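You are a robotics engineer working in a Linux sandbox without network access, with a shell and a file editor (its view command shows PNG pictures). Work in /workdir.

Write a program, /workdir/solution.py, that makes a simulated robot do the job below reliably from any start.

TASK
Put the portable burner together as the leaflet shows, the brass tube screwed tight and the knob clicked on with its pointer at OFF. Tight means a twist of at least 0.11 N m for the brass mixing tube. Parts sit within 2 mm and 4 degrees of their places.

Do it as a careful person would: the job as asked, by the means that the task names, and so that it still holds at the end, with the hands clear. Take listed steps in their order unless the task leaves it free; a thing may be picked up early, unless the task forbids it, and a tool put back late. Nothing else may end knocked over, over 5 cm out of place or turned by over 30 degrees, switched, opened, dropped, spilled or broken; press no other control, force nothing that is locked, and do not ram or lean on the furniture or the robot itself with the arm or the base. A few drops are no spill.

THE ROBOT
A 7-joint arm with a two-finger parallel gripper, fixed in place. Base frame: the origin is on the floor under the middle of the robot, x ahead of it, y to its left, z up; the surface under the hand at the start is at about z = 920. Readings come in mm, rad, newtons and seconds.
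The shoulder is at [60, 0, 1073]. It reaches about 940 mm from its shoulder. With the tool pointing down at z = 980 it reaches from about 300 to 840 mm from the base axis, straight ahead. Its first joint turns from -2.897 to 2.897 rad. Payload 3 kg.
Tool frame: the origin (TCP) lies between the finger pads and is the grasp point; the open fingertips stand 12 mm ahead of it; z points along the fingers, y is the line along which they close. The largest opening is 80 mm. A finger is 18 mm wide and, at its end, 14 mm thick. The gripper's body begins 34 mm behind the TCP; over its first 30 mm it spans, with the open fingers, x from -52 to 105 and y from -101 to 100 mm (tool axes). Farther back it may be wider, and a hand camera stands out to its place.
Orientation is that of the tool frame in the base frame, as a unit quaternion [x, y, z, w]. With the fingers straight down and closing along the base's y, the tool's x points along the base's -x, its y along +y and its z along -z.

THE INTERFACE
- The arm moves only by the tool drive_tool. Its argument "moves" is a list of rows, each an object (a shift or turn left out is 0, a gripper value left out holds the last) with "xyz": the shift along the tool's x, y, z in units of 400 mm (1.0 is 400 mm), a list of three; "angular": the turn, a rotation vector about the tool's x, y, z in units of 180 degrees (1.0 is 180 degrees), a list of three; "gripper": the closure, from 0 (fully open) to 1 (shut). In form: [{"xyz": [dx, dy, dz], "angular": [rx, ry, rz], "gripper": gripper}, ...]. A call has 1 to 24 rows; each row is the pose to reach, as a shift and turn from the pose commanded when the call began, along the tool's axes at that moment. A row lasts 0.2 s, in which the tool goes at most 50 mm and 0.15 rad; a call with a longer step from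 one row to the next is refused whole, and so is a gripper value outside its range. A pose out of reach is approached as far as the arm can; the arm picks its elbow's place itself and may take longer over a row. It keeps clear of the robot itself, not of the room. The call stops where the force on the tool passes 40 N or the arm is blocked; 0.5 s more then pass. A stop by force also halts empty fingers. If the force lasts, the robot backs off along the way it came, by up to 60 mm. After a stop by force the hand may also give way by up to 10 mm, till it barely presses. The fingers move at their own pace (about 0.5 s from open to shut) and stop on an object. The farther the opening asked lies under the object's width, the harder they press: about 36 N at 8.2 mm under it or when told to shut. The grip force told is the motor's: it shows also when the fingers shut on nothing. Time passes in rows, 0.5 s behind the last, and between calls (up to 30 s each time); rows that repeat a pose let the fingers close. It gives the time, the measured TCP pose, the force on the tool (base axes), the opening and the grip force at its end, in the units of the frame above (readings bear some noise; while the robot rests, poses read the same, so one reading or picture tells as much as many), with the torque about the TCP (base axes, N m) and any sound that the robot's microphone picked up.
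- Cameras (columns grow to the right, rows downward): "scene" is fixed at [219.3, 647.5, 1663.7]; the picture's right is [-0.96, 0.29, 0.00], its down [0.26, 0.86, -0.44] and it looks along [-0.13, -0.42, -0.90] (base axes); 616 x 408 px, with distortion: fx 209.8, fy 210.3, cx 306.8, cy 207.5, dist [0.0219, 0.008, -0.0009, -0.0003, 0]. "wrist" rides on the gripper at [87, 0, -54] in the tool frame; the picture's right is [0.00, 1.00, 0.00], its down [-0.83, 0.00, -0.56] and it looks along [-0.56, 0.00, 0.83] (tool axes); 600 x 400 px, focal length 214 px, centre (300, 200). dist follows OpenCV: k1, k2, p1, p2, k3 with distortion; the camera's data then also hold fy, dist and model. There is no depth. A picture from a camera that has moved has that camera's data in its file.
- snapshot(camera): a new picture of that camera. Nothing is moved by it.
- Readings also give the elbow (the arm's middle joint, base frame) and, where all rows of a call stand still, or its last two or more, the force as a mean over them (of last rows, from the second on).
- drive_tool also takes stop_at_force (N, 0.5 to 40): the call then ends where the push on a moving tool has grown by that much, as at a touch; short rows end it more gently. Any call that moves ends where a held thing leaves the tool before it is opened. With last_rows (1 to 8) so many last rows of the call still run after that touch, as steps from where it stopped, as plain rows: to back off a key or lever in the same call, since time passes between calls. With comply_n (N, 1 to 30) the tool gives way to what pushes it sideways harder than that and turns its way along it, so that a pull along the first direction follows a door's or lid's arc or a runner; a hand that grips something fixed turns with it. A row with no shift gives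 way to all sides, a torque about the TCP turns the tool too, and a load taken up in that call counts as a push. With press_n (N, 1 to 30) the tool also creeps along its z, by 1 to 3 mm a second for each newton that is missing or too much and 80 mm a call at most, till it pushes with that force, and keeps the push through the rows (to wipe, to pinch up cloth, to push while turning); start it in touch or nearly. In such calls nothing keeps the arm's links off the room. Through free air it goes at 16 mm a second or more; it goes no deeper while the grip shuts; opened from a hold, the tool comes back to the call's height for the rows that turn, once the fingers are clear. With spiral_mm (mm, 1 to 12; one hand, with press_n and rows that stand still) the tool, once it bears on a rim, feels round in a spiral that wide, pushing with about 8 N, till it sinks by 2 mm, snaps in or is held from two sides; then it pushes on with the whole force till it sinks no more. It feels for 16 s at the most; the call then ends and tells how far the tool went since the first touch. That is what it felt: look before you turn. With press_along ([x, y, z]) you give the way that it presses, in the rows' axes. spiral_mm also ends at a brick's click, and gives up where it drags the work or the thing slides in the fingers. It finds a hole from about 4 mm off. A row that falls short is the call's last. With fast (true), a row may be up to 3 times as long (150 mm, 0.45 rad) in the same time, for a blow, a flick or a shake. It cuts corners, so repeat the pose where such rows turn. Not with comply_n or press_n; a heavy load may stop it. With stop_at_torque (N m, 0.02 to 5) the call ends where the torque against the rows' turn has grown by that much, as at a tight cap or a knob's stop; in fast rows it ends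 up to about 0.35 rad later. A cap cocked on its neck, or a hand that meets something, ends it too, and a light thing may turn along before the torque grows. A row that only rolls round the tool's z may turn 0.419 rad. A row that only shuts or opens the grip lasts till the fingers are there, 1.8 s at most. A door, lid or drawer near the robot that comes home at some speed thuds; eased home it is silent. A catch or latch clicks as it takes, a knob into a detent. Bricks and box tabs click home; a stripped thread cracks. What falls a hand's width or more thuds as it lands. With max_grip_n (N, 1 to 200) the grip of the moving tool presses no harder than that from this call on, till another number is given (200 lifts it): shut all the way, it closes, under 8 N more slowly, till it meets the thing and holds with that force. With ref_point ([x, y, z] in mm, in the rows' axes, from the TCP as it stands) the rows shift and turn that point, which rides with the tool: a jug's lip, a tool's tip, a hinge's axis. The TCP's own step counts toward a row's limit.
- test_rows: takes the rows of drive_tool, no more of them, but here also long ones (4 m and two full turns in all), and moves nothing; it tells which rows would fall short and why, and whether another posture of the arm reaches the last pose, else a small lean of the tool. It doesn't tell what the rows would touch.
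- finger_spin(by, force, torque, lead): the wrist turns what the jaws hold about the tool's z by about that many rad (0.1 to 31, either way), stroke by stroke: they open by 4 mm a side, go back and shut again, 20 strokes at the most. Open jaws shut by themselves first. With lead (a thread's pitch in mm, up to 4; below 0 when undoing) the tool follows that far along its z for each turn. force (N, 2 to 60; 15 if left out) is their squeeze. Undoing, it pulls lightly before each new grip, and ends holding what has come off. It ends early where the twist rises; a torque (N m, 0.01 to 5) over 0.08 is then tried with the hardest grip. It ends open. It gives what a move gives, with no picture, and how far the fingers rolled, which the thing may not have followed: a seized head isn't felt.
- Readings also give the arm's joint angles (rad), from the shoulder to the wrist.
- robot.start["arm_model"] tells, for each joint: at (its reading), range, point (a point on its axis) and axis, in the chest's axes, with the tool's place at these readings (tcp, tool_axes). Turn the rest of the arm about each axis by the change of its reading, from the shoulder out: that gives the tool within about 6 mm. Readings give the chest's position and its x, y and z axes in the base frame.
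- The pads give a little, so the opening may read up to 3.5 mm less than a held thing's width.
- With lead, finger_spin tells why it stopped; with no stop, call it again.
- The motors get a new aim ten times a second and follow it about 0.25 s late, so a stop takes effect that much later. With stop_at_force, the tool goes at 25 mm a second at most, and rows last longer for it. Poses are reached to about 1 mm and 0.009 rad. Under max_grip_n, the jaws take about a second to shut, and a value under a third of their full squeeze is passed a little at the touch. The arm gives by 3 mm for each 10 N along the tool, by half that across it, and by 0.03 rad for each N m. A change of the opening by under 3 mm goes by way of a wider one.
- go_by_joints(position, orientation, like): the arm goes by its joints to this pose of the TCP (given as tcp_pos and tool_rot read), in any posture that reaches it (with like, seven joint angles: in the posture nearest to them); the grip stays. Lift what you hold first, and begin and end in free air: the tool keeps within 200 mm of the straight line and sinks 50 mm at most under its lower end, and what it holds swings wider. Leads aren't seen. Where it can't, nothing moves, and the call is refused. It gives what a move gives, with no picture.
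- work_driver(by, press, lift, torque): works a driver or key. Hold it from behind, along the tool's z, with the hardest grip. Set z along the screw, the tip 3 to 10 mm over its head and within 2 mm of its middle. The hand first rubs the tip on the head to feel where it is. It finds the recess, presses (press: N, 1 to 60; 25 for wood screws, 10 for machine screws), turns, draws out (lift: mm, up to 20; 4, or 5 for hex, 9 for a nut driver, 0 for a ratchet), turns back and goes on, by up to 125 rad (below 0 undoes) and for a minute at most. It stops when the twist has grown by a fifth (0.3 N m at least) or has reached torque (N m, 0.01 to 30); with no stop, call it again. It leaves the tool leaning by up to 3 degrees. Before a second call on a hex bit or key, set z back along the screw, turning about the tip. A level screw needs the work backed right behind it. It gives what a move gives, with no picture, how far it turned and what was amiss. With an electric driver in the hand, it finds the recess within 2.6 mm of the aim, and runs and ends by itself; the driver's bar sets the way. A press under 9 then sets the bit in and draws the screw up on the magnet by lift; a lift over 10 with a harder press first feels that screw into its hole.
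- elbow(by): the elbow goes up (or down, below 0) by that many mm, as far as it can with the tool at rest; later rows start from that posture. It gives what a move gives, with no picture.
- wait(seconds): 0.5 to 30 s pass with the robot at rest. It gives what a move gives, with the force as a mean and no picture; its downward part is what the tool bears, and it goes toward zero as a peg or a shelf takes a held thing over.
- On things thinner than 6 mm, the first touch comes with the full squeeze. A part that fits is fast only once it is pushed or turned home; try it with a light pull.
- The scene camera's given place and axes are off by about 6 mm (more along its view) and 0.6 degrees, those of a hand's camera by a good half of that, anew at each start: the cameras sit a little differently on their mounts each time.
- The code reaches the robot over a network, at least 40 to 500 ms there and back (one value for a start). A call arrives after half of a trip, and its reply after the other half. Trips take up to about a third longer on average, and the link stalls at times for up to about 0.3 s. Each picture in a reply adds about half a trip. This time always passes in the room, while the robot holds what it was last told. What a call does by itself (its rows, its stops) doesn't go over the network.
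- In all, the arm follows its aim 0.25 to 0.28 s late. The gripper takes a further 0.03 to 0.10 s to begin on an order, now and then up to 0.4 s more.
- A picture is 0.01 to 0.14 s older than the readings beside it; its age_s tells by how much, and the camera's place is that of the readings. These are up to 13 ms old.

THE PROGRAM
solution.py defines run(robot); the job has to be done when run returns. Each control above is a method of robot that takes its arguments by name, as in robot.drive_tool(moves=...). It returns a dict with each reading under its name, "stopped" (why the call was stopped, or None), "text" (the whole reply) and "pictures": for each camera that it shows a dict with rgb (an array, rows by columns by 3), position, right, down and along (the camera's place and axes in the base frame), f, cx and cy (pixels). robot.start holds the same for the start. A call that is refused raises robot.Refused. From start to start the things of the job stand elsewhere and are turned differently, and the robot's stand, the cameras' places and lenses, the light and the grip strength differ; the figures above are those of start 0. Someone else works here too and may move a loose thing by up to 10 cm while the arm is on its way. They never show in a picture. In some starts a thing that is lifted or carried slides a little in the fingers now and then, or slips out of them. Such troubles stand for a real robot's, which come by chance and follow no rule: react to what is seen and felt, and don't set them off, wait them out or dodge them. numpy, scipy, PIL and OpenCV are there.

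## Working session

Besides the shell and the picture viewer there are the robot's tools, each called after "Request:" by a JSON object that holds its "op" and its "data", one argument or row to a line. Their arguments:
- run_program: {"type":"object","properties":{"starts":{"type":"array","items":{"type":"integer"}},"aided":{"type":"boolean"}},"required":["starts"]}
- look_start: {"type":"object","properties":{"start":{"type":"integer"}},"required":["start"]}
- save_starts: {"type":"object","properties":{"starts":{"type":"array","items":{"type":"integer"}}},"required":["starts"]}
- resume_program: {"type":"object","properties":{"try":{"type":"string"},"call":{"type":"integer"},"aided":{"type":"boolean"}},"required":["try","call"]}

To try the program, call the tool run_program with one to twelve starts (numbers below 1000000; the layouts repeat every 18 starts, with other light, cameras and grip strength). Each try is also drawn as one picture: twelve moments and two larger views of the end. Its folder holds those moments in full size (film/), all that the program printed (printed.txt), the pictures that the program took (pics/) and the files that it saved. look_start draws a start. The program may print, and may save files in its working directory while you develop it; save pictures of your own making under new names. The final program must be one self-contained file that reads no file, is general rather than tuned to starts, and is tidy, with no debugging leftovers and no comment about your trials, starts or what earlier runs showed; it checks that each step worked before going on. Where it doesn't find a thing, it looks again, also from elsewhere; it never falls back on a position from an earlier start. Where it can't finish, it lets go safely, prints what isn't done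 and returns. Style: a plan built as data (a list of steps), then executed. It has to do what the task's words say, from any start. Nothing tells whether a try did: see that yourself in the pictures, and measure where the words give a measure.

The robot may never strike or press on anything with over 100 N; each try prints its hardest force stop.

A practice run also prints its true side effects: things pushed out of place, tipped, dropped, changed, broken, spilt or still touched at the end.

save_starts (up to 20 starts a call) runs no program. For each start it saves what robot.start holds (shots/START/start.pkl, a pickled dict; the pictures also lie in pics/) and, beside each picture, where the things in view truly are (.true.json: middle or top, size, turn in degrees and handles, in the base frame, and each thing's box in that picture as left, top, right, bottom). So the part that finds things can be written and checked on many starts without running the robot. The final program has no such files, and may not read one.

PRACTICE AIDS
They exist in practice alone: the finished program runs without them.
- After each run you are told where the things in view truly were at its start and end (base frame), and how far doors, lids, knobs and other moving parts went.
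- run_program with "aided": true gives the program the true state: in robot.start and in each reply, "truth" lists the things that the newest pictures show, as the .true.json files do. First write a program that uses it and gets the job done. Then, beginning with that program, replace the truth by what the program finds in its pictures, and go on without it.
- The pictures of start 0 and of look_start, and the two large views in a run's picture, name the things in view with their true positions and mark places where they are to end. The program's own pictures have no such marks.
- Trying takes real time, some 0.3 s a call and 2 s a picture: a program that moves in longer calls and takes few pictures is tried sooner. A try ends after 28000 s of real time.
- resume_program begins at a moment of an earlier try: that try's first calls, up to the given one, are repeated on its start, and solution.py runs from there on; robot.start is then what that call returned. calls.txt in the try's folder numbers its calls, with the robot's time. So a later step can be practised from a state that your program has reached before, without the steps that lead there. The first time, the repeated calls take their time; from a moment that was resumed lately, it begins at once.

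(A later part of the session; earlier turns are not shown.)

```bash
cd /workdir && cat src/20_vision.py src/22_search.py src/25_relief.py src/27_scene.py
```

```text
# ---------------------------------------------------------------- fitting outlines to pictures

def given_pose(picture):
    """Where the robot holds a picture's camera to have been."""
    left, _, right = np.linalg.svd(np.stack([picture[k] for k in ("right", "down", "along")], 1))
    T = pose(picture["position"])
    T[:3, :3] = left @ right
    return T


class View:
    """One picture of the hand's camera, with the tool's pose and opening."""

    def __init__(self, picture, mount, tool, gap):
        self.rgb = np.asarray(picture["rgb"], np.float32)
        self.given = given_pose(picture)
        self.camera = self.given @ mount
        self.focal = picture["f"]
        self.centre = np.array([picture["cx"], picture["cy"]]) - 0.5
        self.tool = tool
        self.own = [(gripper_shape(gap), self.tool)]

    @property
    def eye(self):
        return self.camera[:3, 3]

    def pixels(self, points, camera=None):
        q = apply(inv(self.camera if camera is None else camera), points)
        return q[..., :2] / np.maximum(q[..., 2:], 1.0) * self.focal + self.centre

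    def rays(self, pixels):
        return unit(np.c_[(pixels - self.centre) / self.focal, np.ones(len(pixels))]) @ self.camera[:3, :3].T

    def slopes(self, blur):
        """The colours' change along columns and rows, as a share of the brightness there."""
        soft = cv2.GaussianBlur(self.rgb, (0, 0), blur)
        return np.stack(np.gradient(soft, axis=(1, 0)), 2) / (20 + soft.mean(2))[..., None, None]

    def within(self, pixels, margin=3):
        return ((pixels > margin) & (pixels < np.array(self.rgb.shape[1::-1]) - 1 - margin)).all(-1)

    def colours(self, pixels, image=None):
        image = self.rgb if image is None else image
        at = np.clip(pixels, -9, 9999).reshape(-1, 2).astype(np.float32)
        count = len(at)
        at = np.resize(at, (count // 1024 + 1, 1024, 2))
        found = cv2.remap(image, at, None, cv2.INTER_LINEAR, borderMode=cv2.BORDER_REPLICATE)
        return found.reshape(-1, *image.shape[2:])[:count].reshape(pixels.shape[:-1] + image.shape[2:])


class Outline:
    """Those edges of a body that show in a view as a change of paint."""

    def __init__(self, view, shape, T, others=(), spacing=2.0, whole=False):
        self.view = view
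        points, along = [], []
        for solid in shape:
            p, a = solid.edges(apply(inv(T @ solid.at), view.eye), spacing)
            points.append(apply(solid.at, p))
            along.append(a @ solid.at[:3, :3].T)
        points, along = np.concatenate(points), np.concatenate(along)
        sight = apply(T, points) - view.eye
        depth = np.linalg.norm(sight, axis=1)
        across = unit(np.cross(sight, along @ T[:3, :3].T)) * (depth / view.focal)[:, None]
        bodies = [(shape, T)] + ([] if whole else list(others) + view.own)
        clear = 1.0 if whole else 2.2
        rays = unit(np.concatenate([sight + k * across for k in (0.15, -0.15, clear, -clear)]))
        far, paint, owner = (a.reshape(4, -1) for a in cast(view.eye, rays, bodies))
        first = far[:2].argmin(0), np.arange(len(points))
        lighter = np.subtract(owner[0] == 0, owner[1] == 0, dtype=int) * (paint[0] == paint[1])
        mix = CONTRAST[paint[0], paint[1]] + np.outer(lighter, GREY)    # of two things alike, the nearer is better lit
        keep = (owner[first] == 0) & (abs(far[first] - depth) < 4) & mix.any(1)
        keep &= (paint[0] == paint[2]) & (paint[1] == paint[3]) & (whole | view.within(view.pixels(sight + view.eye), 5))
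        self.points, self.along, self.mix = points[keep], along[keep], mix[keep]
        self.across = across[keep] @ T[:3, :3]

    def normals(self, T, camera=None):
        """The way across each edge in the picture, towards the side that its mix makes higher."""
        at, along, side = (self.view.pixels(apply(T, self.points + step), camera)
                           for step in (0, 0.1 * self.along, self.across))
        normal = unit(along - at)[:, ::-1] * (1, -1)
        return normal * np.sign(((side - at) * normal).sum(1))[:, None]

    def search(self, T, reach, camera=None):
        """Looks across each edge for its step in colour, up to reach pixels away."""
        at = self.view.pixels(apply(T, self.points), camera)
        self.normal = self.normals(T, camera)
        along = self.normal[:, ::-1] * (1, -1)
        steps = np.arange(-reach - 2, reach + 2.1, 0.5)
        line = at[:, None] + steps[:, None] * self.normal[:, None]
        colour = sum(self.view.colours(line + k * along[:, None]) for k in (-1, 0, 1)) / 3
        rise = 2 * ndimage.gaussian_filter1d((colour * self.mix[:, None]).sum(2), 1.2, order=1, mode="nearest")
        rise = np.maximum(rise, -0.5 * rise)    # a gleam can reverse a step
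        peak = (rise >= np.roll(rise, 1, 1)) & (rise >= np.roll(rise, -1, 1)) & (abs(steps) <= reach)
        best = np.clip((peak * rise * np.exp(-0.5 * (steps / reach) ** 2)).argmax(1), 1, len(steps) - 2)
        rows = np.arange(len(at))
        before, top, after = (rise[rows, best + k] for k in (-1, 0, 1))
        self.strength = np.where(peak[rows, best], top, 0) / (20 + colour[rows, best].mean(1))
        offset = steps[best] + 0.25 * np.clip((before - after) / np.minimum(before - 2 * top + after, -1e-6), -2, 2)
        self.found = at + offset[:, None] * self.normal
        self.weight = np.clip((self.strength - 0.015) / 0.08, 0, 1)

    def misses(self, T, camera=None):
        return ((self.view.pixels(apply(T, self.points), camera) - self.found) * self.normal).sum(1)


@dataclass
class Fit:
    pose: np.ndarray
    share: float      # of the edge points, the share that lies on a step in colour
    count: int        # how many edge points showed
    mount: np.ndarray

    @property
    def evidence(self):
        """How many more edge points are in place than are not."""
        return self.count * (2 * self.share - 1)


def fit(views, shape, T, slack, others=(), reaches=(8, 4, 2, 2), frame=None, mount_slack=None):
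    """Fits a body's pose to the views.

    slack is how far each of its three shifts and turns may be off (0: it is known), along the base's axes
    or those of frame. With mount_slack, the camera's seat on the hand is fitted as well.
    """
    frame = pose(T[:3, 3]) if frame is None else frame
    slack = np.concatenate([slack, np.zeros(6) if mount_slack is None else mount_slack])
    free = slack > 0

    def unpack(x):
        full = np.zeros(12)
        full[free] = x * slack[free]
        return frame @ pose(full[:3], full[3:6]) @ inv(frame) @ T, pose(full[6:9], full[9:])

    def misses(x):
        body, mount = unpack(x)
        return np.concatenate([o.misses(body, o.view.camera @ mount) for o in outlines])

    x, outlines = np.zeros(free.sum()), []
    for k, reach in enumerate(reaches):
        body, mount = unpack(x)
        if k % 2 == 0:
            outlines = [o for o in (Outline(v, shape, body, others) for v in views) if len(o.points)]
            if not outlines:
                return Fit(T, 0.0, 0, np.eye(4))
        for o in outlines:
            o.search(body, reach, o.view.camera @ mount)
        weight = np.concatenate([o.weight for o in outlines])
        for scale in (reach / 2, reach / 3, reach / 4, reach / 5):
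            r = misses(x)
            J = np.stack([misses(x + 0.01 * e) - r for e in np.eye(len(x))], 1) / 0.01
            w = weight / (1 + (r / scale) ** 2) ** 2
            x = x - np.linalg.solve(J.T @ (J * w[:, None]) + np.eye(len(x)), J.T @ (w * r) + x)
    body, mount = unpack(x)
    good = (abs(misses(x)) < 0.9) & (weight > 0.15)
    return Fit(body, good.mean(), len(good), mount)


def best_fit(views, shape, starts, slack, others, **options):
    """The best of the fits from several starting poses."""
    return max((fit(views, shape, T, slack, others, **options) for T in starts), key=lambda found: found.evidence)


# ---------------------------------------------------------------- searching pictures

def depth_map(view, bodies, cell=3):
    """How far the camera sees at each pixel before one of the bodies or the hand is in the way."""
    height, width = view.rgb.shape[:2]
    pixels = np.stack(np.meshgrid(np.arange(1, width, cell), np.arange(1, height, cell)), -1)
    far = cast(view.eye, view.rays(pixels.reshape(-1, 2)), list(bodies) + view.own)[0].reshape(pixels.shape[:2])
    return cv2.resize(np.minimum(far, 1e4), (width, height), interpolation=cv2.INTER_NEAREST)


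class Scanner:
    """Scores places for a body by how well its outline would lie along steps in colour."""

    def __init__(self, views, others, step, any_ground=False):
        self.views, self.step, self.any_ground = views, step, any_ground
        self.depths = [depth_map(view, others) for view in views]
        self.blurs = [max(1, 0.4 * step * view.focal / (view.eye[2] - TABLE_Z)) for view in views]
        self.slopes = [view.slopes(blur) for view, blur in zip(views, self.blurs)]
        self.tried = []

    def scan(self, shape, turn, spots):
        """Tries the body, turned so, at all the spots."""
        tiles = np.unique(np.round(spots[:, :2] / (30 * self.step)), axis=0, return_inverse=True)[1].ravel()
        agree, seen = np.zeros((2, len(spots)))
        for tile in set(tiles):
            members = np.flatnonzero(tiles == tile)
            middle = spots[members].mean(0)
            T = shifted(turn, middle)
            for view, slope, depth, blur in zip(self.views, self.slopes, self.depths, self.blurs):
                outline = Outline(view, shape, T, spacing=self.step, whole=True)
                points = apply(T, outline.points) + (spots[members] - middle)[:, None]
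                pixels = view.pixels(points)
                column, row = np.moveaxis(np.clip(pixels + 0.5, 0, np.array(depth.shape[::-1]) - 1).astype(int), -1, 0)
                shows = view.within(pixels) & (np.linalg.norm(points - view.eye, axis=-1) < depth[row, column] + 5)
                rise = np.einsum("spdc,pc->spd", slope[row, column], outline.mix)
                match = (rise * outline.normals(T)).sum(-1) / (np.linalg.norm(rise, axis=-1) + 0.02 / blur)
                agree[members] += (match ** (1 + self.any_ground) * shows).sum(1) / max(len(outline.points), 1)
                seen[members] += shows.sum(1) / max(len(outline.points), 1)
        score = agree / (seen + 0.25)
        self.tried += [(score[k], shifted(turn, spots[k])) for k in np.argsort(-score)[:60]]

    def best(self, count, gap):
        """The best scores, 1 at most, and their poses, which lie at least gap apart."""
        found = []
        for score, T in sorted(self.tried, key=lambda tried: -tried[0]):
            if len(found) < count and all(apart(T, other) >= gap for _, other in found):
                found.append((score, T))
        return found


def grid(frame, xs, ys, step, z):
    x, y = np.meshgrid(np.arange(xs[0], xs[1] + 1, step), np.arange(ys[0], ys[1] + 1, step))
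    spots = apply(frame, np.stack([x.ravel(), y.ravel(), 0 * x.ravel()], 1))
    spots[:, 2] = z
    return spots


def likeness(views, shape, T, others):
    """How well the colours within and around a body's outline suit its paints, from 0 to 1."""
    tally = {}
    for view in views:
        corners = view.pixels(apply(T, rim_points(shape, 20)))
        low, high = np.maximum(corners.min(0) - 12, 0), np.minimum(corners.max(0) + 12, view.rgb.shape[1::-1])
        pixels = np.stack(np.meshgrid(np.arange(low[0], high[0]), np.arange(low[1], high[1])), -1)
        if not pixels.size:
            continue
        bodies = [(shape, T)] + list(others) + view.own
        _, paint, owner = (a.reshape(pixels.shape[:2]) for a in cast(view.eye, view.rays(pixels.reshape(-1, 2)), bodies))
        away = ndimage.distance_transform_edt(owner != 0)
        around = (owner < 0) & (away > 4) & (away < 12)
        if not (owner == 0).any() or around.sum() < 20:
            continue
        colour = np.log(view.colours(pixels) + 4)
        ratio = colour - np.median(colour[around], 0)
        light, warm = ratio.mean(2), ratio[..., 0] - ratio[..., 2]
        judged = (owner == 0) | (owner < 0) & (away > 1.5) & (away <= 4)
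        for kind, (dark, bright, cold, hot) in TINTS.items():
            suits = (light > dark) & (light < bright) & (warm > cold) & (warm < hot)
            tally.setdefault(kind, []).extend(suits[judged & (paint == kind)])
    return min([np.mean(suits) for suits in tally.values() if len(suits) > 5], default=0.0)


def turn_to_mark(views, T):
    """Of the four ways that the case may stand on its slots, the one with the red mark at OFF; None if it is hidden."""
    poses = [T @ flat(0, 0, 0, turn) for turn in (0, 90, 180, 270)]
    patch = np.add(OFF_MARK, box_points((-8, 8), (-8, 8), (0, 0), 2))
    red = np.array([[np.log(view.colours(view.pixels(apply(T, patch))) + 20) @ (1, -1, 0) for view in views] for T in poses])
    red = (red.max(2) - np.median(red, 2)).max(1)
    return poses[red.argmax()] if red.max() > 0.15 + np.median(red) else None


def turn_to_pointer(views, T):
    """Turns a knob's pose so that its x lies along the white bar on its top."""
    angles = np.arange(0, 360, 3)
    points = apply(T, np.arange(4, 15, 2)[:, None, None] * heading(angles) + (0, 0, 22))
    light = sum(view.colours(view.pixels(points)).mean((0, 2)) for view in views)
    return T @ flat(0, 0, 0, angles[ndimage.gaussian_filter1d(light, 3, mode="wrap").argmax()])


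# ---------------------------------------------------------------- room to move

class Relief:
    """The heights of the bodies as seen from above, grown by each of several margins."""
    CELL = 2
    CORNER, SIZE = np.array([-400, -1000]), np.array([760, 1000])
    MARGINS = np.array([0, 2, 4, 6, 8, 12, 16, 20])

    def __init__(self, bodies):
        heights = np.zeros(self.SIZE, np.float32)
        for shape, T in bodies:
            rim = apply(T, rim_points(shape, 5))
            (x0, y0), (x1, y1) = self.cells(rim.min(0) - 20), self.cells(rim.max(0) + 20)
            places = np.moveaxis(np.mgrid[x0:x1, y0:y1], 0, -1) * self.CELL + self.CORNER
            eye = np.array([0, 0, 1e6])
            rays = unit(np.c_[places.reshape(-1, 2), np.full(places.size // 2, TABLE_Z)] - eye)
            top = eye[2] + rays[:, 2] * cast(eye, rays, [(shape, T)])[0]
            heights[x0:x1, y0:y1] = np.maximum(heights[x0:x1, y0:y1], top.reshape(places.shape[:2]))
        self.floor = np.maximum(cv2.erode(heights, np.ones((3, 3))), TABLE_Z)
        sizes = 2 * self.MARGINS[1:] // self.CELL + 1
        self.heights = np.stack([cv2.dilate(heights, cv2.getStructuringElement(cv2.MORPH_ELLIPSE, (size, size))) + margin
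                                 for size, margin in zip(sizes, self.MARGINS[1:])], -1)

    def cells(self, points):
        return np.clip(np.round((points[..., :2] - self.CORNER) / self.CELL), 0, self.SIZE - 1).astype(int)

    def fall(self, points):
        """How far each set of points would fall till one of them comes to rest on something."""
        cells = self.cells(points)
        return (points[..., 2] - self.floor[cells[..., 0], cells[..., 1]]).min(-1)

    def room(self, points):
        """For each point, the widest margin that it keeps from the bodies and from the space under them."""
        cells = self.cells(points)
        return self.MARGINS[(points[..., 2:] > self.heights[cells[..., 0], cells[..., 1]]).sum(-1)]


# ---------------------------------------------------------------- what is known of the scene

SURE = 0.47       # the least score at which a thing counts as found
FEW = 12          # edge points; with no more than these, a fit tells nothing
LEVEL = [pose()]
ASKEW = [pose(turn=tilt * heading(way)) for tilt, step in ((16, 60), (32, 36)) for way in range(0, 360, step)]


class Thing:
    """A thing and where it was last seen: in the base frame, or on what carries it."""

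    def __init__(self, kind, place=None, on=None):
        self.kind, self.place, self.on = kind, place, on
        self.leads = []    # if it has gone from there, the places where it may be

    @property
    def known(self):
        return self.place is not None and not self.leads and (not isinstance(self.on, Thing) or self.on.known)

    @property
    def pose(self):
        return self.place if self.on is None else self.on.pose @ self.place

    def put(self, T, on=None):
        self.place, self.on, self.leads = T if on is None else inv(on.pose) @ T, on, []

    def lose(self, leads=None):
        self.put(self.pose)
        self.leads = leads or [self.pose]


class Scene:
    def __init__(self):
        kinds = [CASE, REST, WALL, HOB, LEAFLET, DRIP_RING, LARGE_CROWN, CAP_RING, SMALL_CROWN, TUBE, KNOB, SMALL_CAP]
        self.things = [Thing(kind) for kind in kinds]
        self.case, self.rest = self.things[:2]
        self.things += [Thing(WOK_FINGER, slot, self.rest) for slot in REST_SLOTS]

    def of(self, kind):
        return [thing for thing in self.things if thing.kind is kind]

    def bodies(self, *but):
        """The things' shapes and poses; the case is too tall to be left out even while its place is in doubt."""
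        return [(thing.kind.shape, thing.pose) for thing in self.things
                if thing not in but and (thing.known or self.case in (thing, thing.on))]

    def riders(self, thing):
        return [other for other in self.things if other.on is thing]

    def pattern(self, thing):
        """What to look for: the thing's plainest features and all that it carries."""
        return (thing.kind.pattern or thing.kind.shape) + [
            solid for rider in self.riders(thing) for solid in moved(rider.kind.shape, rider.place)]

    def judge(self, thing, views, T, slack=3):
        """Fits a thing near the pose T, keeping it on what it rests on."""
        kind, riders = thing.kind, self.riders(thing)
        others = self.bodies(thing, *riders)
        if kind is CASE:
            others += [(rider.kind.shape, T @ rider.place) for rider in riders]
            return fit(views, kind.shape, T, [slack, slack, 0, 0, 0, slack / 2], others)
        if not isinstance(kind, Part):
            return fit(views, self.pattern(thing), T, [slack, slack, 0, 0, 0, slack / 2], others)
        if kind is WOK_FINGER:
            return fit(views, kind.shape, T, [2, 2, 0.3, 1, 1, 2], others)
        found = fit(views, self.pattern(thing), T, [slack, slack, 0, 0, 0, 0], others, (5, 3, 2, 2))
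        if kind is KNOB:
            return fit(views, kind.shape, turn_to_pointer(views, found.pose), [1, 1, 0, 0, 0, 5], others, (3, 2, 2))
        return found

    def search(self, thing, views, frame, xs, ys, step=3, yaws=(0,), least=SURE):
        """Looks for a thing that stands on the counter, within a rectangle of the frame; tells whether it was found."""
        others = self.bodies(thing, *self.riders(thing))
        spots = grid(frame, xs, ys, step, CASE_Z if thing is self.case else TABLE_Z)
        small = isinstance(thing.kind, Part)
        if small:
            spots = spots[Relief(others).room(spots) >= 8]
        scanner, best = Scanner(views, others, step), 0
        for yaw in yaws:
            scanner.scan(self.pattern(thing), flat(0, 0, 0, yaw_of(frame) + yaw), spots)
        for match, T in scanner.best(5 if small else 1, 15):
            found = self.judge(thing, views, T, step)
            sure = 0.6 * found.share + 0.4 * likeness(views, thing.kind.shape, found.pose, others) if small else found.share
            if found.count > FEW and match > (SURE if small else 0.3) and sure > least and match * sure > best:
                best = match * sure
                thing.put(found.pose)
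        return best > 0

    def search_fallen(self, thing, views, place, tilts, seats):
        """Looks around a place for a part that lies on whatever is there, tilted so, or in one of the seats."""
        kind, others = thing.kind, self.bodies(thing)
        relief, scanner, rim = Relief(others), Scanner(views, others, 5, any_ground=True), rim_points(kind.shape, 8)
        spots = grid(flat(*place[:3, 3]), (-135, 135), (-135, 135), 5, TABLE_Z)
        for lying in kind.ways_to_lie(15):
            level = -relief.fall(apply(lying, rim) + spots[:, None])
            for tilt in tilts:
                height = -relief.fall(apply(tilt @ lying, rim) + spots[:, None])
                scanner.scan(kind.shape, tilt @ lying, (spots + np.outer(height, (0, 0, 1)))[height < level + 3])
        fits = [fit(views, kind.shape, T, [6, 6, 4, 10, 10, 10], others, (8, 6, 4, 3, 2, 2)) for _, T in scanner.best(20, 6)]
        fits = [found for found in fits if abs(relief.fall(apply(found.pose, rim))) < 7]
        fits += [fit(views, kind.shape, T, [2, 2, 1, 2, 2, 2], others) for T in seats]
        twins = [twin.pose for twin in self.of(kind) if twin.known]
        fits = [found for found in fits if found.share > 0.72 and found.evidence > 100
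                and all(apart(found.pose, twin) > 12 for twin in twins)]
        if fits:
            thing.put(max(fits, key=lambda found: found.evidence).pose)
        return thing.known

    def inspect(self, thing, views):
        """Fits a part that should be in its seat; only a tall one shows how it leans."""
        slack = [2, 2, 0.5, 2, 2, 2] if thing.kind is WOK_FINGER else [2, 2, 0, 0, 0, 4 * (thing.kind is KNOB)]
        return fit(views, thing.kind.shape, thing.pose, slack, self.bodies(thing), (6, 4, 3, 2, 2, 2))
```

```bash
cd /workdir && cat src/30_arm.py src/35_plan.py src/45_steps.py
```

```text
# ---------------------------------------------------------------- moving the arm

REACH = 706


def tool_down(xyz, yaw):
    return flat(*xyz, yaw) @ POINT_DOWN


def tool_yaw(T):
    """The way the hand faces, seen from above: from its camera towards its fingers."""
    return yaw_of(T @ POINT_DOWN)


def bearing(T):
    return bearing_in(pose(SHOULDER), T)


def wrist_turn(T):
    """The hand's yaw against the line from the shoulder; the last joint allows -119 to 209."""
    return wrap(tool_yaw(T) - bearing(T) - 45) + 45


def stretch(T):
    """How far the wrist's middle joint is from the shoulder; the arm allows a little more than REACH."""
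    along, across = apply(inv(T), SHOULDER)[2] + 210, np.hypot(*apply(inv(T), SHOULDER)[:2])
    return np.hypot(along, across - 88)


def at_height(T, z):
    """The pose straight above T, leaning outward as far as the arm needs to get there."""
    for lean in range(0, 40, 2):
        raised = pose(turn=lean * heading(bearing(T) - 90)) @ T
        raised[:3, 3] = *T[:2, 3], z
        if stretch(raised) < REACH - 10:
            break
    return raised


def line(start, goal, pace):
    """Poses along a straight line, gentle at both ends, turning the way the wrist allows."""
    spin = wrist_turn(goal) - wrist_turn(start) + wrap(bearing(goal) - bearing(start))
    lean = turn_of(flat(0, 0, 0, -spin) @ goal @ inv(start))
    way = goal[:3, 3] - start[:3, 3]
    need = max(np.linalg.norm(way) / pace, (abs(spin) + np.linalg.norm(lean)) / 8.3)
    count = 1
    while (steps := np.minimum(np.minimum(np.arange(count), np.arange(count)[::-1]) + 1, 3) / 3).sum() < need:
        count += 1
    poses = []
    for share in np.cumsum(steps) / steps.sum():
        T = flat(0, 0, 0, share * spin) @ pose(turn=share * lean) @ start
        T[:3, 3] = start[:3, 3] + share * way
        poses.append(T)
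    return poses


class Arm:
    """The robot, driven by poses in the base frame."""

    def __init__(self, robot):
        self.robot = robot
        self.mount = np.eye(4)    # the camera's true pose against the given one
        self.offsets = []         # the camera's given places on the tool, against the usual one
        self.note(robot.start)
        self.aim = self.pose

    def note(self, reply):
        self.reply, self.gap = reply, reply["finger_gap"]
        self.pose = pose(reply["tcp_pos"])
        self.pose[:3, :3] = Rotation.from_quat(reply["tool_rot"]).as_matrix()
        return reply

    def ask(self, control, **arguments):
        try:
            return self.note(getattr(self.robot, control)(**arguments))
        except self.robot.Refused as refusal:
            raise Setback(refusal) from None

    def drive(self, poses, gap=None, **options):
        """Runs through the poses in one call; tells whether it was stopped."""
        rows = []
        for T in poses:
            step = inv(self.aim) @ T
            rows.append({"xyz": (step[:3, 3] / 400).tolist(), "angular": (turn_of(step) / 180).tolist()})
            if gap is not None:
                rows[-1]["gripper"] = float(np.clip(1 - gap / 80, 0, 1))
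        reply = self.ask("drive_tool", moves=rows, **options)
        off = inv(poses[-1]) @ self.pose
        lost = reply["stopped"] or "press_n" in options or np.linalg.norm(off[:3, 3]) > 2.5
        trust = 0.7 if np.linalg.norm(step[:3, 3]) > 60 else 0.35
        self.aim = self.pose if lost else poses[-1] @ pose(trust * off[:3, 3], trust * turn_of(off))
        return bool(reply["stopped"])

    def move(self, goal, pace=42, gap=None, **options):
        """Goes straight to the goal at up to pace mm a row; tells whether it was stopped."""
        poses = line(self.aim, goal, pace) + [goal]
        while poses:
            if self.drive(poses[:24], gap, **options):
                return True
            poses = line(self.aim, goal, pace) + [goal] if len(poses) > 24 else []
        return False

    def lift(self, by, pace=42, **options):
        return self.move(shifted(self.aim, (0, 0, by)), pace, **options)

    def settle(self, goal):
        """Makes up for what the arm still lacks of a pose that it has nearly reached."""
        for _ in range(2):
            way, turn = (goal - self.aim)[:3, 3], turn_of(goal @ inv(self.aim))
            if np.linalg.norm(way * (1, 1, 0.4)) > 0.25 or np.linalg.norm(turn) > 0.3:
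                self.move(goal, 10)

    def open_to(self, gap):
        self.drive([self.aim], gap)

    def call(self, control, **arguments):
        """Uses one of the robot's own controls."""
        reply = self.ask(control, **arguments)
        self.aim = self.pose
        return reply

    def look(self):
        """Takes a picture; its camera's place tells the tool's pose more finely than the readings do."""
        picture = self.robot.snapshot(camera="wrist")["pictures"]["wrist"]
        self.offsets.append((inv(self.pose) @ given_pose(picture) - CAMERA_ON_TOOL)[:3, 3])
        off = np.mean(self.offsets, 0)
        self.pose = given_pose(picture) @ inv(shifted(CAMERA_ON_TOOL, off * (abs(off) > 0.8)))
        return View(picture, self.mount, self.pose, self.gap)


# ---------------------------------------------------------------- choosing grasps and routes

HOVER = 40    # over a part or a seat, for the last look before going down
DETOUR = 8    # what it costs to set a part down on its way and grip it anew


@dataclass
class Grasp:
    cost: float
    thing: Thing
    hold: Hold
    grip: np.ndarray    # the tool in the part's frame
    turn: np.ndarray    # of the part's frame as it is picked up
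    seat: Thing         # the part as it will be set down

    def tool(self, height=0):
        """The tool's pose at the part, or over it on a way along the pads."""
        T = self.thing.pose @ self.turn @ self.grip
        return shifted(T, height * unit((0, 0, 1) - T[2, 1] * T[:3, 1]))


def strain(relief, tool):
    """How awkward a pose of the tool is: for the wrist, the arm's reach and the room around the hand."""
    lean = 180 - tilt_of(tool)
    if lean > 55 or not -100 < wrist_turn(tool) < 190 or stretch(shifted(tool, (0, 0, HOVER / 2))) > REACH:
        return np.inf
    body = apply(tool, HAND_POINTS)
    room = min(relief.room(body).min(), body[:, 2].min() - TABLE_Z)
    awkward = ((wrist_turn(tool) - 40) / 120) ** 2 + max(0, stretch(shifted(tool, (0, 0, HOVER))) - 675) / 8
    return 50 / room + awkward + lean ** 2 / 200 if room >= 2 else np.inf


def choose_grasp(scene, thing, seat, stops=()):
    """The easiest way to take a thing towards its seat: straight there, or by way of one or two of the stops."""
    relief, unbuilt = Relief(scene.bodies(thing)), Relief(scene.bodies(thing, *scene.riders(scene.case)))
    ways = [(hold, grip) for hold in thing.kind.holds for grip in hold.grips]
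    turns = [flat(0, 0, 0, turn) for turn in thing.kind.turns]

    def cost(place, grip, fingers):
        """In a seat, the fingers needn't keep away from the parts that are fitted around it."""
        tool = place.pose @ grip
        points = apply(tool, fingers)
        rooms = [each.room(points).min() for each in (unbuilt, unbuilt if place.on is scene.case else relief)]
        if not rooms[0] or points[:, 2].min() < TABLE_Z + 1:
            return np.inf
        return strain(relief, tool) + sum(15 / max(room, 0.5) for room in rooms)

    def costs(places, gap):
        fingers = {hold: finger_points(gap(hold)) for hold in thing.kind.holds}
        return np.array([[[cost(place, turn @ grip, fingers[hold]) for turn in turns] for hold, grip in ways]
                         for place in places])

    ends = [seat, *stops]
    picking = costs([thing, *stops], lambda hold: hold.opening)
    placing = costs(ends, lambda hold: hold.width + hold.release)
    onward = np.array([0] + [np.inf] * len(stops))
    for _ in range(3):
        totals = picking.min(2)[:, None] + placing.min(2) + onward[:, None]    # by start, end and way
        onward[1:] = DETOUR + totals[1:].min((1, 2))
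    end, way = np.unravel_index(totals[0].argmin(), totals[0].shape)
    placed = Thing(thing.kind, ends[end].place @ turns[placing[end, way].argmin()], ends[end].on)
    return Grasp(totals[0].min(), thing, *ways[way], turns[picking[0, way].argmin()], placed)


def choose_route(relief, points, start, goal, hub):
    """The corners of a way up, across and down that keeps the points, in the tool's frame, clear of everything."""
    def inward(T):
        way = (hub[:3, 3] - T[:3, 3]) * (1, 1, 0)
        return shifted(T, unit(way) * min(130, np.linalg.norm(way)))

    best, route = np.inf, None
    for z in range(1040, 1260, 25):
        first, last = at_height(start, max(z, start[2, 3])), at_height(goal, max(z, goal[2, 3]))
        for middle in ([], [inward(first)], [inward(last)], [inward(first), inward(last)]):
            corners = [first] + middle + [last]
            poses = [T for a, b in zip(corners, corners[1:]) for T in line(a, b, 30)]
            rooms = np.array([relief.room(apply(T, points)).min() for T in poses])
            cost = ((20 - rooms) ** 2).sum() / 20 + 3 * len(middle) + z / 50
            if rooms.min() > 0 and cost < best and all(-110 < wrist_turn(T) < 200 for T in middle):
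                best, route = cost, corners + [goal]
    return route and [b for a, b in zip([start] + route, route) if not np.allclose(a, b, atol=0.01)]


# ---------------------------------------------------------------- the plan

@dataclass(eq=False)
class Step:
    part: Part
    seat: np.ndarray          # in the case's frame
    finish: str = "let_go"    # the method of Job that takes over once the part is set down
    proud: float = 0          # how far over its seat the part rests till it is made fast
    covered: bool = True      # whether later parts come to lie over it

    def accepts(self, off):
        """Whether the part sits right with this pose in its seat's frame; one with play has to be nearer."""
        turned = len(self.part.turns) == 1 and abs(yaw_of(off)) > 3.5
        return np.hypot(*off[:2, 3]) < (1.4 if self.finish == "centre" else 2) and tilt_of(off) < 3 and not turned


PLAN = [
    Step(TUBE, flat(0, 0, 4), "screw_tight", proud=4),
    Step(DRIP_RING, flat(0, 0, 0), "centre"),
    Step(LARGE_CROWN, flat(0, 0, 4)),
    Step(CAP_RING, flat(0, 0, 22), "centre"),
    Step(SMALL_CROWN, flat(0, 0, 20)),
    Step(SMALL_CAP, flat(0, 0, 42), covered=False),
    *(Step(WOK_FINGER, flat(0, 0, 0, angle) @ pose((102, 0, 0)), covered=False) for angle in SLOT_ANGLES),
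    Step(KNOB, flat(0, -118, 2, 90), "click_on", proud=12, covered=False),
]

# Where the hand looks from: x and y in the case's frame, the height, and the yaw against the case's y.
OUTLOOKS = {"left": (-400, -110, 1230, 0), "middle": (0, -110, 1230, 0),
            "right": (210, -110, 1230, 0), "side": (130, 30, 1200, -60)}
CLOSE_LOOKS = [(0, 0, 1090, yaw) for yaw in (-55, 55, 165)]

# What is looked for first in which pictures: within which x and y of the case's frame, how finely, at which yaws.
LEFT, RIGHT = ("left",), ("right", "side")
SEARCHES = [
    (WALL, RIGHT, (330, 620), (0, 0), 4, range(-16, 17, 2)),
    (LEAFLET, RIGHT, (40, 340), (100, 420), 8, range(-32, 33, 4)),
    (REST, RIGHT, (130, 440), (-180, 300), 8, range(-90, 90, 8)),
    (HOB, LEFT, (-440, -440), (-20, 320), 4, range(-16, 17, 2)),
    *((part, LEFT, (-780, -130), (-280, 160), 3, (0,)) for part in (DRIP_RING, LARGE_CROWN, CAP_RING)),
    *((part, RIGHT, (-60, 500), (-280, 340), 3, (0,)) for part in (SMALL_CROWN, TUBE, KNOB, SMALL_CAP)),
]

# The places that are gone through for a thing that isn't near where it should be, in the case's frame.
SWEEP = [(0, -20), (240, -100), (440, -100), (280, 170), (-240, -60), (-460, -60), (-680, -60)]
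SIDES = (0, 70, -70)    # the hand's yaws for looking at a place
```

```bash
cd /workdir && cat -n src/50_job.py
```

```text
     1	# ---------------------------------------------------------------- doing the job
     2	
     3	ATTEMPTS = 8
     4	NEAR = 17     # over a seat, where a part is still clear of it
     5	SLIDES = [pose((x, 0, z), (0, turn, 0)) for x in (0, -4, 4) for z in (0, 4) for turn in (0, -10, 10)]
     6	
     7	
     8	class Job:
     9	    def __init__(self, robot):
    10	        self.arm, self.scene = Arm(robot), Scene()
    11	        self.case = self.scene.case
    12	        self.done = {}        # the thing that each finished step has fitted
    13	        self.amiss = []       # a step for each time that its part was seen to sit wrong
    14	        self.vacated = []     # the places on the counter that parts were taken from
    15	        self.hold = self.source = None    # how the held part is held, and where it came from
    16	
    17	    # ------------------------------------------------------------ getting about
    18	
    19	    @property
    20	    def held(self):
    21	        return next(iter(self.scene.riders(self.arm)), None)
    22	
    23	    def outlook(self, x, y, z, yaw):
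    24	        return tool_down(apply(self.case.pose, (x, y, z - CASE_Z)), yaw_of(self.case.pose) + 90 + yaw)
    25	
    26	    @property
    27	    def hub(self):
    28	        return self.outlook(*OUTLOOKS["middle"])
    29	
    30	    def go(self, goal, *pace, **options):
    31	        if self.arm.move(goal, *pace, **options):
    32	            raise Setback(self.arm.reply["stopped"].split(";")[0])
    33	
    34	    def travel(self, goal, gap=None):
    35	        """Goes up, across and down to the goal, clear of everything; the fingers open to gap on the way across."""
    36	        arm, held = self.arm, self.held
    37	        points = [HAND_POINTS, finger_points(arm.gap), finger_points(gap or arm.gap)]
    38	        if held:
    39	            points.append(apply(held.place, rim_points(held.kind.shape, 8)))
    40	        route = choose_route(Relief(self.scene.bodies(held)), np.concatenate(points), arm.pose, goal, self.hub)
    41	        if route is None:
    42	            raise Setback("there is no free way")
    43	        for corner in route:
    44	            self.go(corner, gap=gap if apart(corner, arm.pose) > 3 or corner is route[-1] else None)
    45	        if abs(arm.reply["joint angles"][2]) > 0.7 and goal[2, 3] > 1080:
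    46	            arm.call("elbow", by=150)
    47	
    48	    # ------------------------------------------------------------ finding things
    49	
    50	    def sight_case(self):
    51	        """Finds the case by its four slots, and its front by the red mark."""
    52	        arm, start = self.arm, self.arm.pose
    53	        for turn in (0, 45, -45, 90, 0):
    54	            view = arm.look()
    55	            goal = tool_down(start[:3, 3] + (0, 0, 80), tool_yaw(start) + turn)
    56	            if self.scene.search(self.case, [view], flat(*start[:3, 3]), (-250, 450), (-480, 480), 8, range(0, 90, 6), 0.35):
    57	                T = turn_to_mark([view], self.case.pose)
    58	                if T is not None:
    59	                    return self.case.put(T)
    60	                goal = tool_down((*self.case.pose[:2, 3] - (110, 0), start[2, 3]), turn)
    61	            self.go(goal)
    62	        raise Stuck("the case is not in sight")
    63	
    64	    def calibrate(self):
    65	        """Fits the case and the camera's seat on the hand to pictures from all round."""
    66	        views = []
    67	        for outlook in (OUTLOOKS["middle"], *CLOSE_LOOKS):
    68	            self.go(self.outlook(*outlook))
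    69	            views.append(self.arm.look())
    70	        found = fit(views, CASE.shape, self.case.pose, [6, 6, 0, 0, 0, 3], (), (10, 8, 6, 4, 3, 2, 2, 2),
    71	                    mount_slack=[3, 3, 5, 0.5, 0.5, 0.5])
    72	        if found.share < 0.7:
    73	            raise Setback("the case doesn't fit its pictures")
    74	        self.case.put(found.pose)
    75	        self.arm.mount = self.arm.mount @ found.mount
    76	
    77	    def survey(self):
    78	        """Finds the case, then the parts and what stands around them."""
    79	        self.sight_case()
    80	        self.calibrate()
    81	        for nearer in (0, 40):
    82	            views = {}
    83	            for kind, names, *where in SEARCHES:
    84	                thing = self.scene.of(kind)[0]
    85	                for name in names:
    86	                    if name not in views and not thing.known:
    87	                        self.go(self.outlook(*np.add(OUTLOOKS[name], (0, 0, -nearer, nearer / 2))))
    88	                        views[name] = self.arm.look()
    89	                if not thing.known:
    90	                    self.scene.search(thing, [views[name] for name in names], self.case.pose, *where)
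    91	
    92	    def refit_case(self, views):
    93	        """Follows the case if it has been nudged; tells whether it shows about where it was."""
    94	        found = self.scene.judge(self.case, views, self.case.pose)
    95	        if found.share > SURE:
    96	            self.case.put(found.pose)
    97	        return found.share > SURE
    98	
    99	    def look_at(self, place, side):
   100	        relief, inward = Relief(self.scene.bodies(self.held)), unit((self.hub - place)[:3, 3] * (1, 1, 0))
   101	        spots = [flat(*place[:2, 3], 1150) @ pose(by * inward) for by in range(40, 700, 40)]
   102	        tools = [tool_down(spot[:3, 3], bearing(spot) + side) for spot in spots]
   103	        self.travel(min(tools, key=lambda T: strain(relief, T) + apart(T, place) / 60))
   104	        return self.arm.look()
   105	
   106	    def find(self, thing, places):
   107	        """Looks for a thing around these places, from one side after another; tells whether it was found."""
   108	        small, views = isinstance(thing.kind, Part), [[] for _ in places]
   109	        step, yaws = (3, (0,)) if small else (8, range(-90, 90, 6) if thing.place is None else range(-42, 43, 6))
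   110	        for side in SIDES:
   111	            for place, taken in zip(places, views):
   112	                taken.append(self.look_at(place, side))
   113	                frame = flat(*place[:3, 3], 0 if thing.place is None else yaw_of(thing.pose))
   114	                if thing.kind is not WOK_FINGER and self.scene.search(thing, taken, frame, (-150, 150), (-150, 150), step, yaws):
   115	                    return True
   116	        seats = [self.case.pose @ step.seat for step in PLAN if step.part is thing.kind]
   117	        seats += [self.scene.rest.pose @ slot for slot in REST_SLOTS if thing.kind is WOK_FINGER]
   118	        return small and any(self.scene.search_fallen(thing, taken, place, tilts, seats)
   119	                             for tilts in (LEVEL, ASKEW) for place, taken in zip(places, views))
   120	
   121	    def locate(self, thing):
   122	        """Makes sure that a thing's place is known, if need be by going through the whole counter."""
   123	        if thing.on:
   124	            self.locate(thing.on)
   125	        sweep = [self.case.pose @ pose((x, y, 0)) for x, y in SWEEP]
   126	        if not (thing.known or self.find(thing, thing.leads) or self.find(thing, sweep)):
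   127	            raise Stuck(f"the {thing.kind.name} is not to be seen")
   128	
   129	    def doubts(self, view, place):
   130	        """The loose things near a place that don't show in a view where they were."""
   131	        loose = [thing for thing in self.scene.things if thing.known and thing.on is None
   132	                 and thing.kind not in (WALL, HOB, LEAFLET) and apart(thing.pose, place) < 220]
   133	        judged = [(thing, self.scene.judge(thing, [view], thing.pose)) for thing in loose]
   134	        return [thing for thing, found in judged
   135	                if found.count > 2 * FEW and (found.share < 0.4 or apart(found.pose, thing.pose) > 6)]
   136	
   137	    # ------------------------------------------------------------ picking up
   138	
   139	    def stops(self, thing):
   140	        """Ways to set a part down at the most open of the places that have come free."""
   141	        relief, rim = Relief(self.scene.bodies(thing)), rim_points(thing.kind.shape, 8)
   142	        around = np.concatenate([radius * heading(ALL_ROUND) for radius in (40, 80, 120)])
   143	        spots = sorted(self.vacated, key=lambda T: -relief.room(apply(T, around)).mean())[:2]
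   144	        poses = [flat(*spot[:2, 3], TABLE_Z) @ way for spot in spots for way in thing.kind.ways_to_lie(30)]
   145	        return [Thing(thing.kind, T) for T in poses if relief.room(apply(T, rim)).min() > 0]
   146	
   147	    def easiest(self, things, seat):
   148	        """The best grasp on any of the things; if that is an awkward one, a detour is weighed against it."""
   149	        for thing in things:
   150	            self.locate(thing)
   151	        grasp = min((choose_grasp(self.scene, thing, seat) for thing in things), key=lambda grasp: grasp.cost)
   152	        if grasp.cost > 3 * DETOUR:
   153	            grasp = choose_grasp(self.scene, grasp.thing, seat, self.stops(grasp.thing))
   154	        if grasp.cost == np.inf:
   155	            raise Setback("there is no room for the hand")
   156	        return grasp
   157	
   158	    def approach(self, things, seat):
   159	        """Goes over the easiest of the things to take to the seat; gives the grasp and a picture."""
   160	        checked = []
   161	        while True:
   162	            grasp = self.easiest(things, seat)
   163	            self.travel(at_height(grasp.tool(HOVER), 1110), grasp.hold.opening)
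   164	            view = self.arm.look()
   165	            doubtful = [thing for thing in self.doubts(view, grasp.tool()) if thing not in checked]
   166	            if not doubtful:
   167	                return grasp, view
   168	            for thing in doubtful:
   169	                thing.lose()
   170	                self.find(thing, thing.leads)
   171	            checked += doubtful
   172	
   173	    def pick_up(self, things, seat):
   174	        """Takes the easiest of the things; gives where to set it down: in the seat, or at a stop on the way."""
   175	        arm, scene = self.arm, self.scene
   176	        grasp, above = self.approach(things, seat)
   177	        thing, hold = grasp.thing, grasp.hold
   178	        self.go(grasp.tool(HOVER))
   179	        views = [above, arm.look()]
   180	        found = scene.judge(thing, views if thing.kind is WOK_FINGER else views[1:], thing.pose)
   181	        if found.share < 0.3 and thing.on is not self.case:
   182	            carried_off = thing.on and scene.judge(thing.on, views[1:], thing.on.pose).share < 0.4
   183	            (thing.on if carried_off else thing).lose()
   184	            raise Setback("it is not where it was")
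   185	        if found.share >= 0.3:
   186	            thing.put(found.pose, thing.on)
   187	        self.go(grasp.tool(HOVER - 20), 12)
   188	        if arm.move(grasp.tool(), 6, stop_at_force=6) and (arm.pose - grasp.tool())[2, 3] > 2:
   189	            thing.lose()
   190	            raise Setback("the fingers met something")
   191	        arm.settle(grasp.tool())
   192	        arm.open_to(0)
   193	        if not hold.suits(arm.gap):
   194	            arm.open_to(hold.opening)
   195	            thing.lose()
   196	            raise Setback("the fingers didn't close on it")
   197	        self.hold, self.source = hold, thing.pose
   198	        if thing.pose[2, 3] < TABLE_Z + 1:
   199	            self.vacated.append(thing.pose)
   200	        off = inv(arm.pose) @ grasp.tool()
   201	        thing.place, thing.on = pose(off[:3, 3] * (1, 0, 1), turn_of(off) * (0, 1, 0)) @ inv(grasp.grip), arm
   202	        self.draw_up()
   203	        return grasp.seat
   204	
   205	    def draw_up(self):
   206	        """Lifts the held part off what it rests on; leaves it there if it is caught."""
   207	        where = Thing(self.held.kind, self.held.pose)
   208	        if self.arm.lift(20, 10, stop_at_force=12):
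   209	            self.check_hold()
   210	            self.let_go(where)
   211	            raise Setback("it is caught")
   212	
   213	    def check_hold(self, view=None):
   214	        """Makes sure that the part is still in the fingers, and follows it if it is seen to have slid."""
   215	        held = self.held
   216	        if not self.hold.suits(self.arm.gap):
   217	            raise Setback("it has slipped from the fingers")
   218	        if not self.hold.shows:
   219	            return
   220	        view, others = view or self.arm.look(), self.scene.bodies(held)
   221	        for slides in (SLIDES[:1], SLIDES):
   222	            starts = [view.tool @ slide @ held.place for slide in slides]
   223	            found = best_fit([view], held.kind.shape, starts, [3, 0.5, 3, 1, 5, 1], others, frame=view.tool)
   224	            if found.share > 0.55 and found.count > 2 * FEW:
   225	                way, sight = (found.pose - held.pose)[:3, 3], unit(found.pose[:3, 3] - view.eye)
   226	                turn = turn_of(found.pose @ inv(held.pose))
   227	                if np.linalg.norm(way - 0.7 * sight * (way @ sight)) > 0.7 or np.linalg.norm(turn) > 2:
   228	                    swing = bearing_in(found.pose, view.tool) - bearing_in(held.pose, view.tool)
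   229	                    held.put(found.pose @ flat(0, 0, 0, swing * (len(held.kind.turns) > 1)), self.arm)
   230	                return
   231	
   232	    # ------------------------------------------------------------ setting down
   233	
   234	    def tool_for(self, seat, height=0):
   235	        """The tool's pose that has the held part at a height over a seat."""
   236	        return shifted(seat.pose @ inv(self.held.place), (0, 0, height))
   237	
   238	    def miss(self, seat):
   239	        """How far the held part's foot is from a seat, along the base's axes."""
   240	        return (self.held.pose - seat.pose)[:3, 3]
   241	
   242	    def press(self, rows, force, **options):
   243	        down = self.arm.aim[:3, :3].T @ (0, 0, -1)
   244	        self.arm.drive([self.arm.aim] * rows, press_n=force, press_along=down.tolist(), **options)
   245	
   246	    def bring_over(self, seat):
   247	        """Carries the held part over a seat, and measures both."""
   248	        for _ in range(3):
   249	            self.travel(self.tool_for(seat, HOVER))
   250	            view = self.arm.look()
   251	            self.check_hold(view)
   252	            if seat.on is None or self.refit_case([view]):
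   253	                return
   254	            self.case.lose()
   255	            self.locate(self.case)
   256	        raise Setback("the case doesn't show clearly")
   257	
   258	    def set_down(self, seat, proud):
   259	        """Lowers the held part into its seat by feel: with a touch, then a push, then feeling around."""
   260	        arm = self.arm
   261	        for _ in range(2):
   262	            self.bring_over(seat)
   263	            if not arm.move(self.tool_for(seat, NEAR), 6, stop_at_force=4):
   264	                arm.settle(self.tool_for(seat, NEAR))
   265	                arm.lift(-NEAR - 5, 2, stop_at_force=4)
   266	                for rows, options, bound in ((0, {}, 1.8), (8, {}, 1.8), (3, {"spiral_mm": 3}, 3.5)):
   267	                    if rows:
   268	                        self.press(rows, 7, **options)
   269	                    self.check_hold()
   270	                    if self.miss(seat)[2] < proud + bound:
   271	                        return
   272	            self.draw_up()
   273	        raise Setback("it doesn't go into its place")
   274	
   275	    def put_aside(self, seat):
   276	        self.bring_over(seat)
   277	        if not self.arm.move(self.tool_for(seat, NEAR), 6, stop_at_force=4):
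   278	            self.arm.lift(-NEAR - 8, 2, stop_at_force=3)
   279	        self.check_hold()
   280	        self.let_go(seat)
   281	        self.withdraw()
   282	
   283	    # ------------------------------------------------------------ finishing a step
   284	
   285	    def let_go(self, seat):
   286	        held = self.held
   287	        self.arm.open_to(self.arm.gap + self.hold.release)
   288	        held.place, held.on = seat.place, seat.on
   289	
   290	    def withdraw(self):
   291	        self.go(shifted(self.arm.aim, (0, 0, HOVER)), 10)
   292	
   293	    def centre(self, seat):
   294	        """Shifts the held part to the middle of the play that it has in its seat."""
   295	        for bound in np.linspace(0.7, 1.1, 7):
   296	            off = self.miss(seat) * (1, 1, 0)
   297	            if np.linalg.norm(off) < bound:
   298	                break
   299	            self.arm.move(shifted(self.arm.aim, (0, 0, 2.5) - 0.8 * off), 2, stop_at_force=5)
   300	            self.arm.lift(-5, 1.5, stop_at_force=3)
   301	            self.arm.look()
   302	        self.let_go(seat)
   303	
   304	    def screw_tight(self, seat):
   305	        """Stands the hand upright over the tube and spins it down the three turns of its thread."""
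   306	        arm, tube = self.arm, self.held
   307	        self.let_go(seat)
   308	        upright = tool_down(apply(seat.pose, (0, 0, 28)), bearing(seat.pose) + 45)
   309	        self.go(upright, 10)
   310	        arm.settle(upright)
   311	        rolled = 0
   312	        for _ in range(3):
   313	            reply = arm.call("finger_spin", by=22, force=20, torque=0.16, lead=1.0)
   314	            rolled += reply["fingers rolled"]
   315	            if "rose to the torque" in reply["text"]:
   316	                break
   317	        else:
   318	            raise Setback("it doesn't get tight")
   319	        if rolled < 14:
   320	            arm.call("finger_spin", by=-rolled - 2, force=20, lead=-1.0)
   321	            arm.open_to(TUBE.holds[0].opening)
   322	            tube.put(shifted(seat.pose, (0, 0, 4)), self.case)
   323	            raise Setback("it jams on its thread")
   324	
   325	    def click_on(self, seat):
   326	        """Presses the knob home and tries it with a light pull."""
   327	        arm = self.arm
   328	        for force, options in ((11, {}), (8, {"spiral_mm": 3}), (16, {})):
   329	            self.press(3 if options else 10, force, **options)
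   330	            self.check_hold()
   331	            low = self.miss(seat)[2] < 5
   332	            arm.lift(force * 0.3 + 1, 1)
   333	            if arm.lift(6, 1, stop_at_force=3) and low:
   334	                return self.let_go(seat)
   335	            arm.lift(-12, 2, stop_at_force=4)
   336	        self.draw_up()
   337	        raise Setback("it doesn't click on")
   338	
   339	    def check_seats(self, steps, views, least=1):
   340	        """Looks at fitted parts, if in doubt from more sides; a step whose part is seen to sit wrong is undone."""
   341	        sides, doubtful = list(SIDES), dict.fromkeys(steps)
   342	        while doubtful and sides:
   343	            while len(views) < least:
   344	                views.append(self.look_at(self.case.pose, sides.pop(0)))
   345	            least += 1
   346	            self.refit_case(views)
   347	            fits = {step: self.scene.inspect(self.done[step], views) for step in doubtful}
   348	            doubtful = {step: found for step, found in fits.items() if found.share < 0.4 or found.count < 3 * FEW
   349	                        or not step.accepts(inv(self.done[step].pose) @ found.pose)}
   350	        for step, found in doubtful.items():
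   351	            if found.count < 3 * FEW or 0.3 < found.share < 0.4:
   352	                continue
   353	            self.amiss.append(step)
   354	            if self.amiss.count(step) > 2 or step.proud and found.share > 0.3:
   355	                print(f"The {step.part.name} may not sit right.")
   356	            elif found.share > 0.3:
   357	                self.done.pop(step).put(found.pose, self.case)
   358	            else:
   359	                self.done.pop(step).lose()
   360	        if any(step not in self.done for step in steps):
   361	            raise Setback("a part doesn't sit right")
   362	
   363	    # ------------------------------------------------------------ the steps
   364	
   365	    def fit_part(self, step):
   366	        things = [thing for thing in self.scene.of(step.part) if thing not in self.done.values()]
   367	        loose = [thing for thing in things if thing.on is not self.scene.rest][:1]
   368	        for _ in range(4):
   369	            seat = self.pick_up(loose or things, Thing(step.part, step.seat, self.case))
   370	            thing = self.held
   371	            if seat.on is self.case:
   372	                break
   373	            self.put_aside(seat)
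   374	            loose = [thing]
   375	        else:
   376	            raise Setback("it can't be gripped as its seat needs")
   377	        self.set_down(seat, step.proud)
   378	        getattr(self, step.finish)(seat)
   379	        self.withdraw()
   380	        self.done[step] = thing
   381	        self.check_seats([step], [] if step.part is WOK_FINGER else [self.arm.look()])
   382	
   383	    def free_hand(self):
   384	        """Puts down what is held, or notes along which way it was lost."""
   385	        held = self.held
   386	        if held and self.hold.suits(self.arm.gap):
   387	            relief = Relief(self.scene.bodies(held))
   388	            seats = [Thing(held.kind, stop.pose @ flat(0, 0, 0, turn))
   389	                     for stop in self.stops(held) or [Thing(held.kind, self.source)] for turn in held.kind.turns]
   390	            self.put_aside(min(seats, key=lambda seat: strain(relief, self.tool_for(seat))))
   391	        elif held:
   392	            count = int(apart(held.pose, self.source) / 220 + 1.5)
   393	            held.lose([flat(*at) for at in np.linspace(held.pose[:3, 3], self.source[:3, 3], 2 * count + 1)[1::2]])
   394	
   395	    def persist(self, action, *arguments):
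   396	        """Carries an action out, beginning anew after each setback."""
   397	        for _ in range(ATTEMPTS):
   398	            try:
   399	                self.free_hand()
   400	                return action(*arguments)
   401	            except Setback as setback:
   402	                print(f"Trying again: {setback}.")
   403	        raise Stuck("too many attempts have failed")
   404	
   405	    @property
   406	    def todo(self):
   407	        return [step for step in PLAN if step not in self.done]
   408	
   409	    def advance(self):
   410	        """Does the first step that is open; after the last, looks the whole burner over."""
   411	        if self.todo:
   412	            self.fit_part(self.todo[0])
   413	        if not self.todo:
   414	            self.check_seats([step for step in PLAN if not step.covered], [], least=2)
   415	
   416	    def leave(self):
   417	        """Takes the hand clear, empty."""
   418	        try:
   419	            self.free_hand()
   420	        except (Setback, Stuck):
   421	            if self.held:
   422	                self.arm.lift(TABLE_Z - self.arm.pose[2, 3], 5, stop_at_force=4)
   423	                self.arm.open_to(self.arm.gap + self.hold.release)
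   424	        self.arm.move(at_height(self.arm.aim, max(self.arm.aim[2, 3], 1150)), stop_at_force=15)
   425	
   426	
   427	def run(robot):
   428	    job = Job(robot)
   429	    try:
   430	        job.persist(job.survey)
   431	        while job.todo:
   432	            job.persist(job.advance)
   433	        print("The burner is put together.")
   434	    except Stuck as reason:
   435	        print(f"Stopped: {reason}. Not fitted: " + ", ".join(step.part.name for step in job.todo) + ".")
   436	    job.leave()
```

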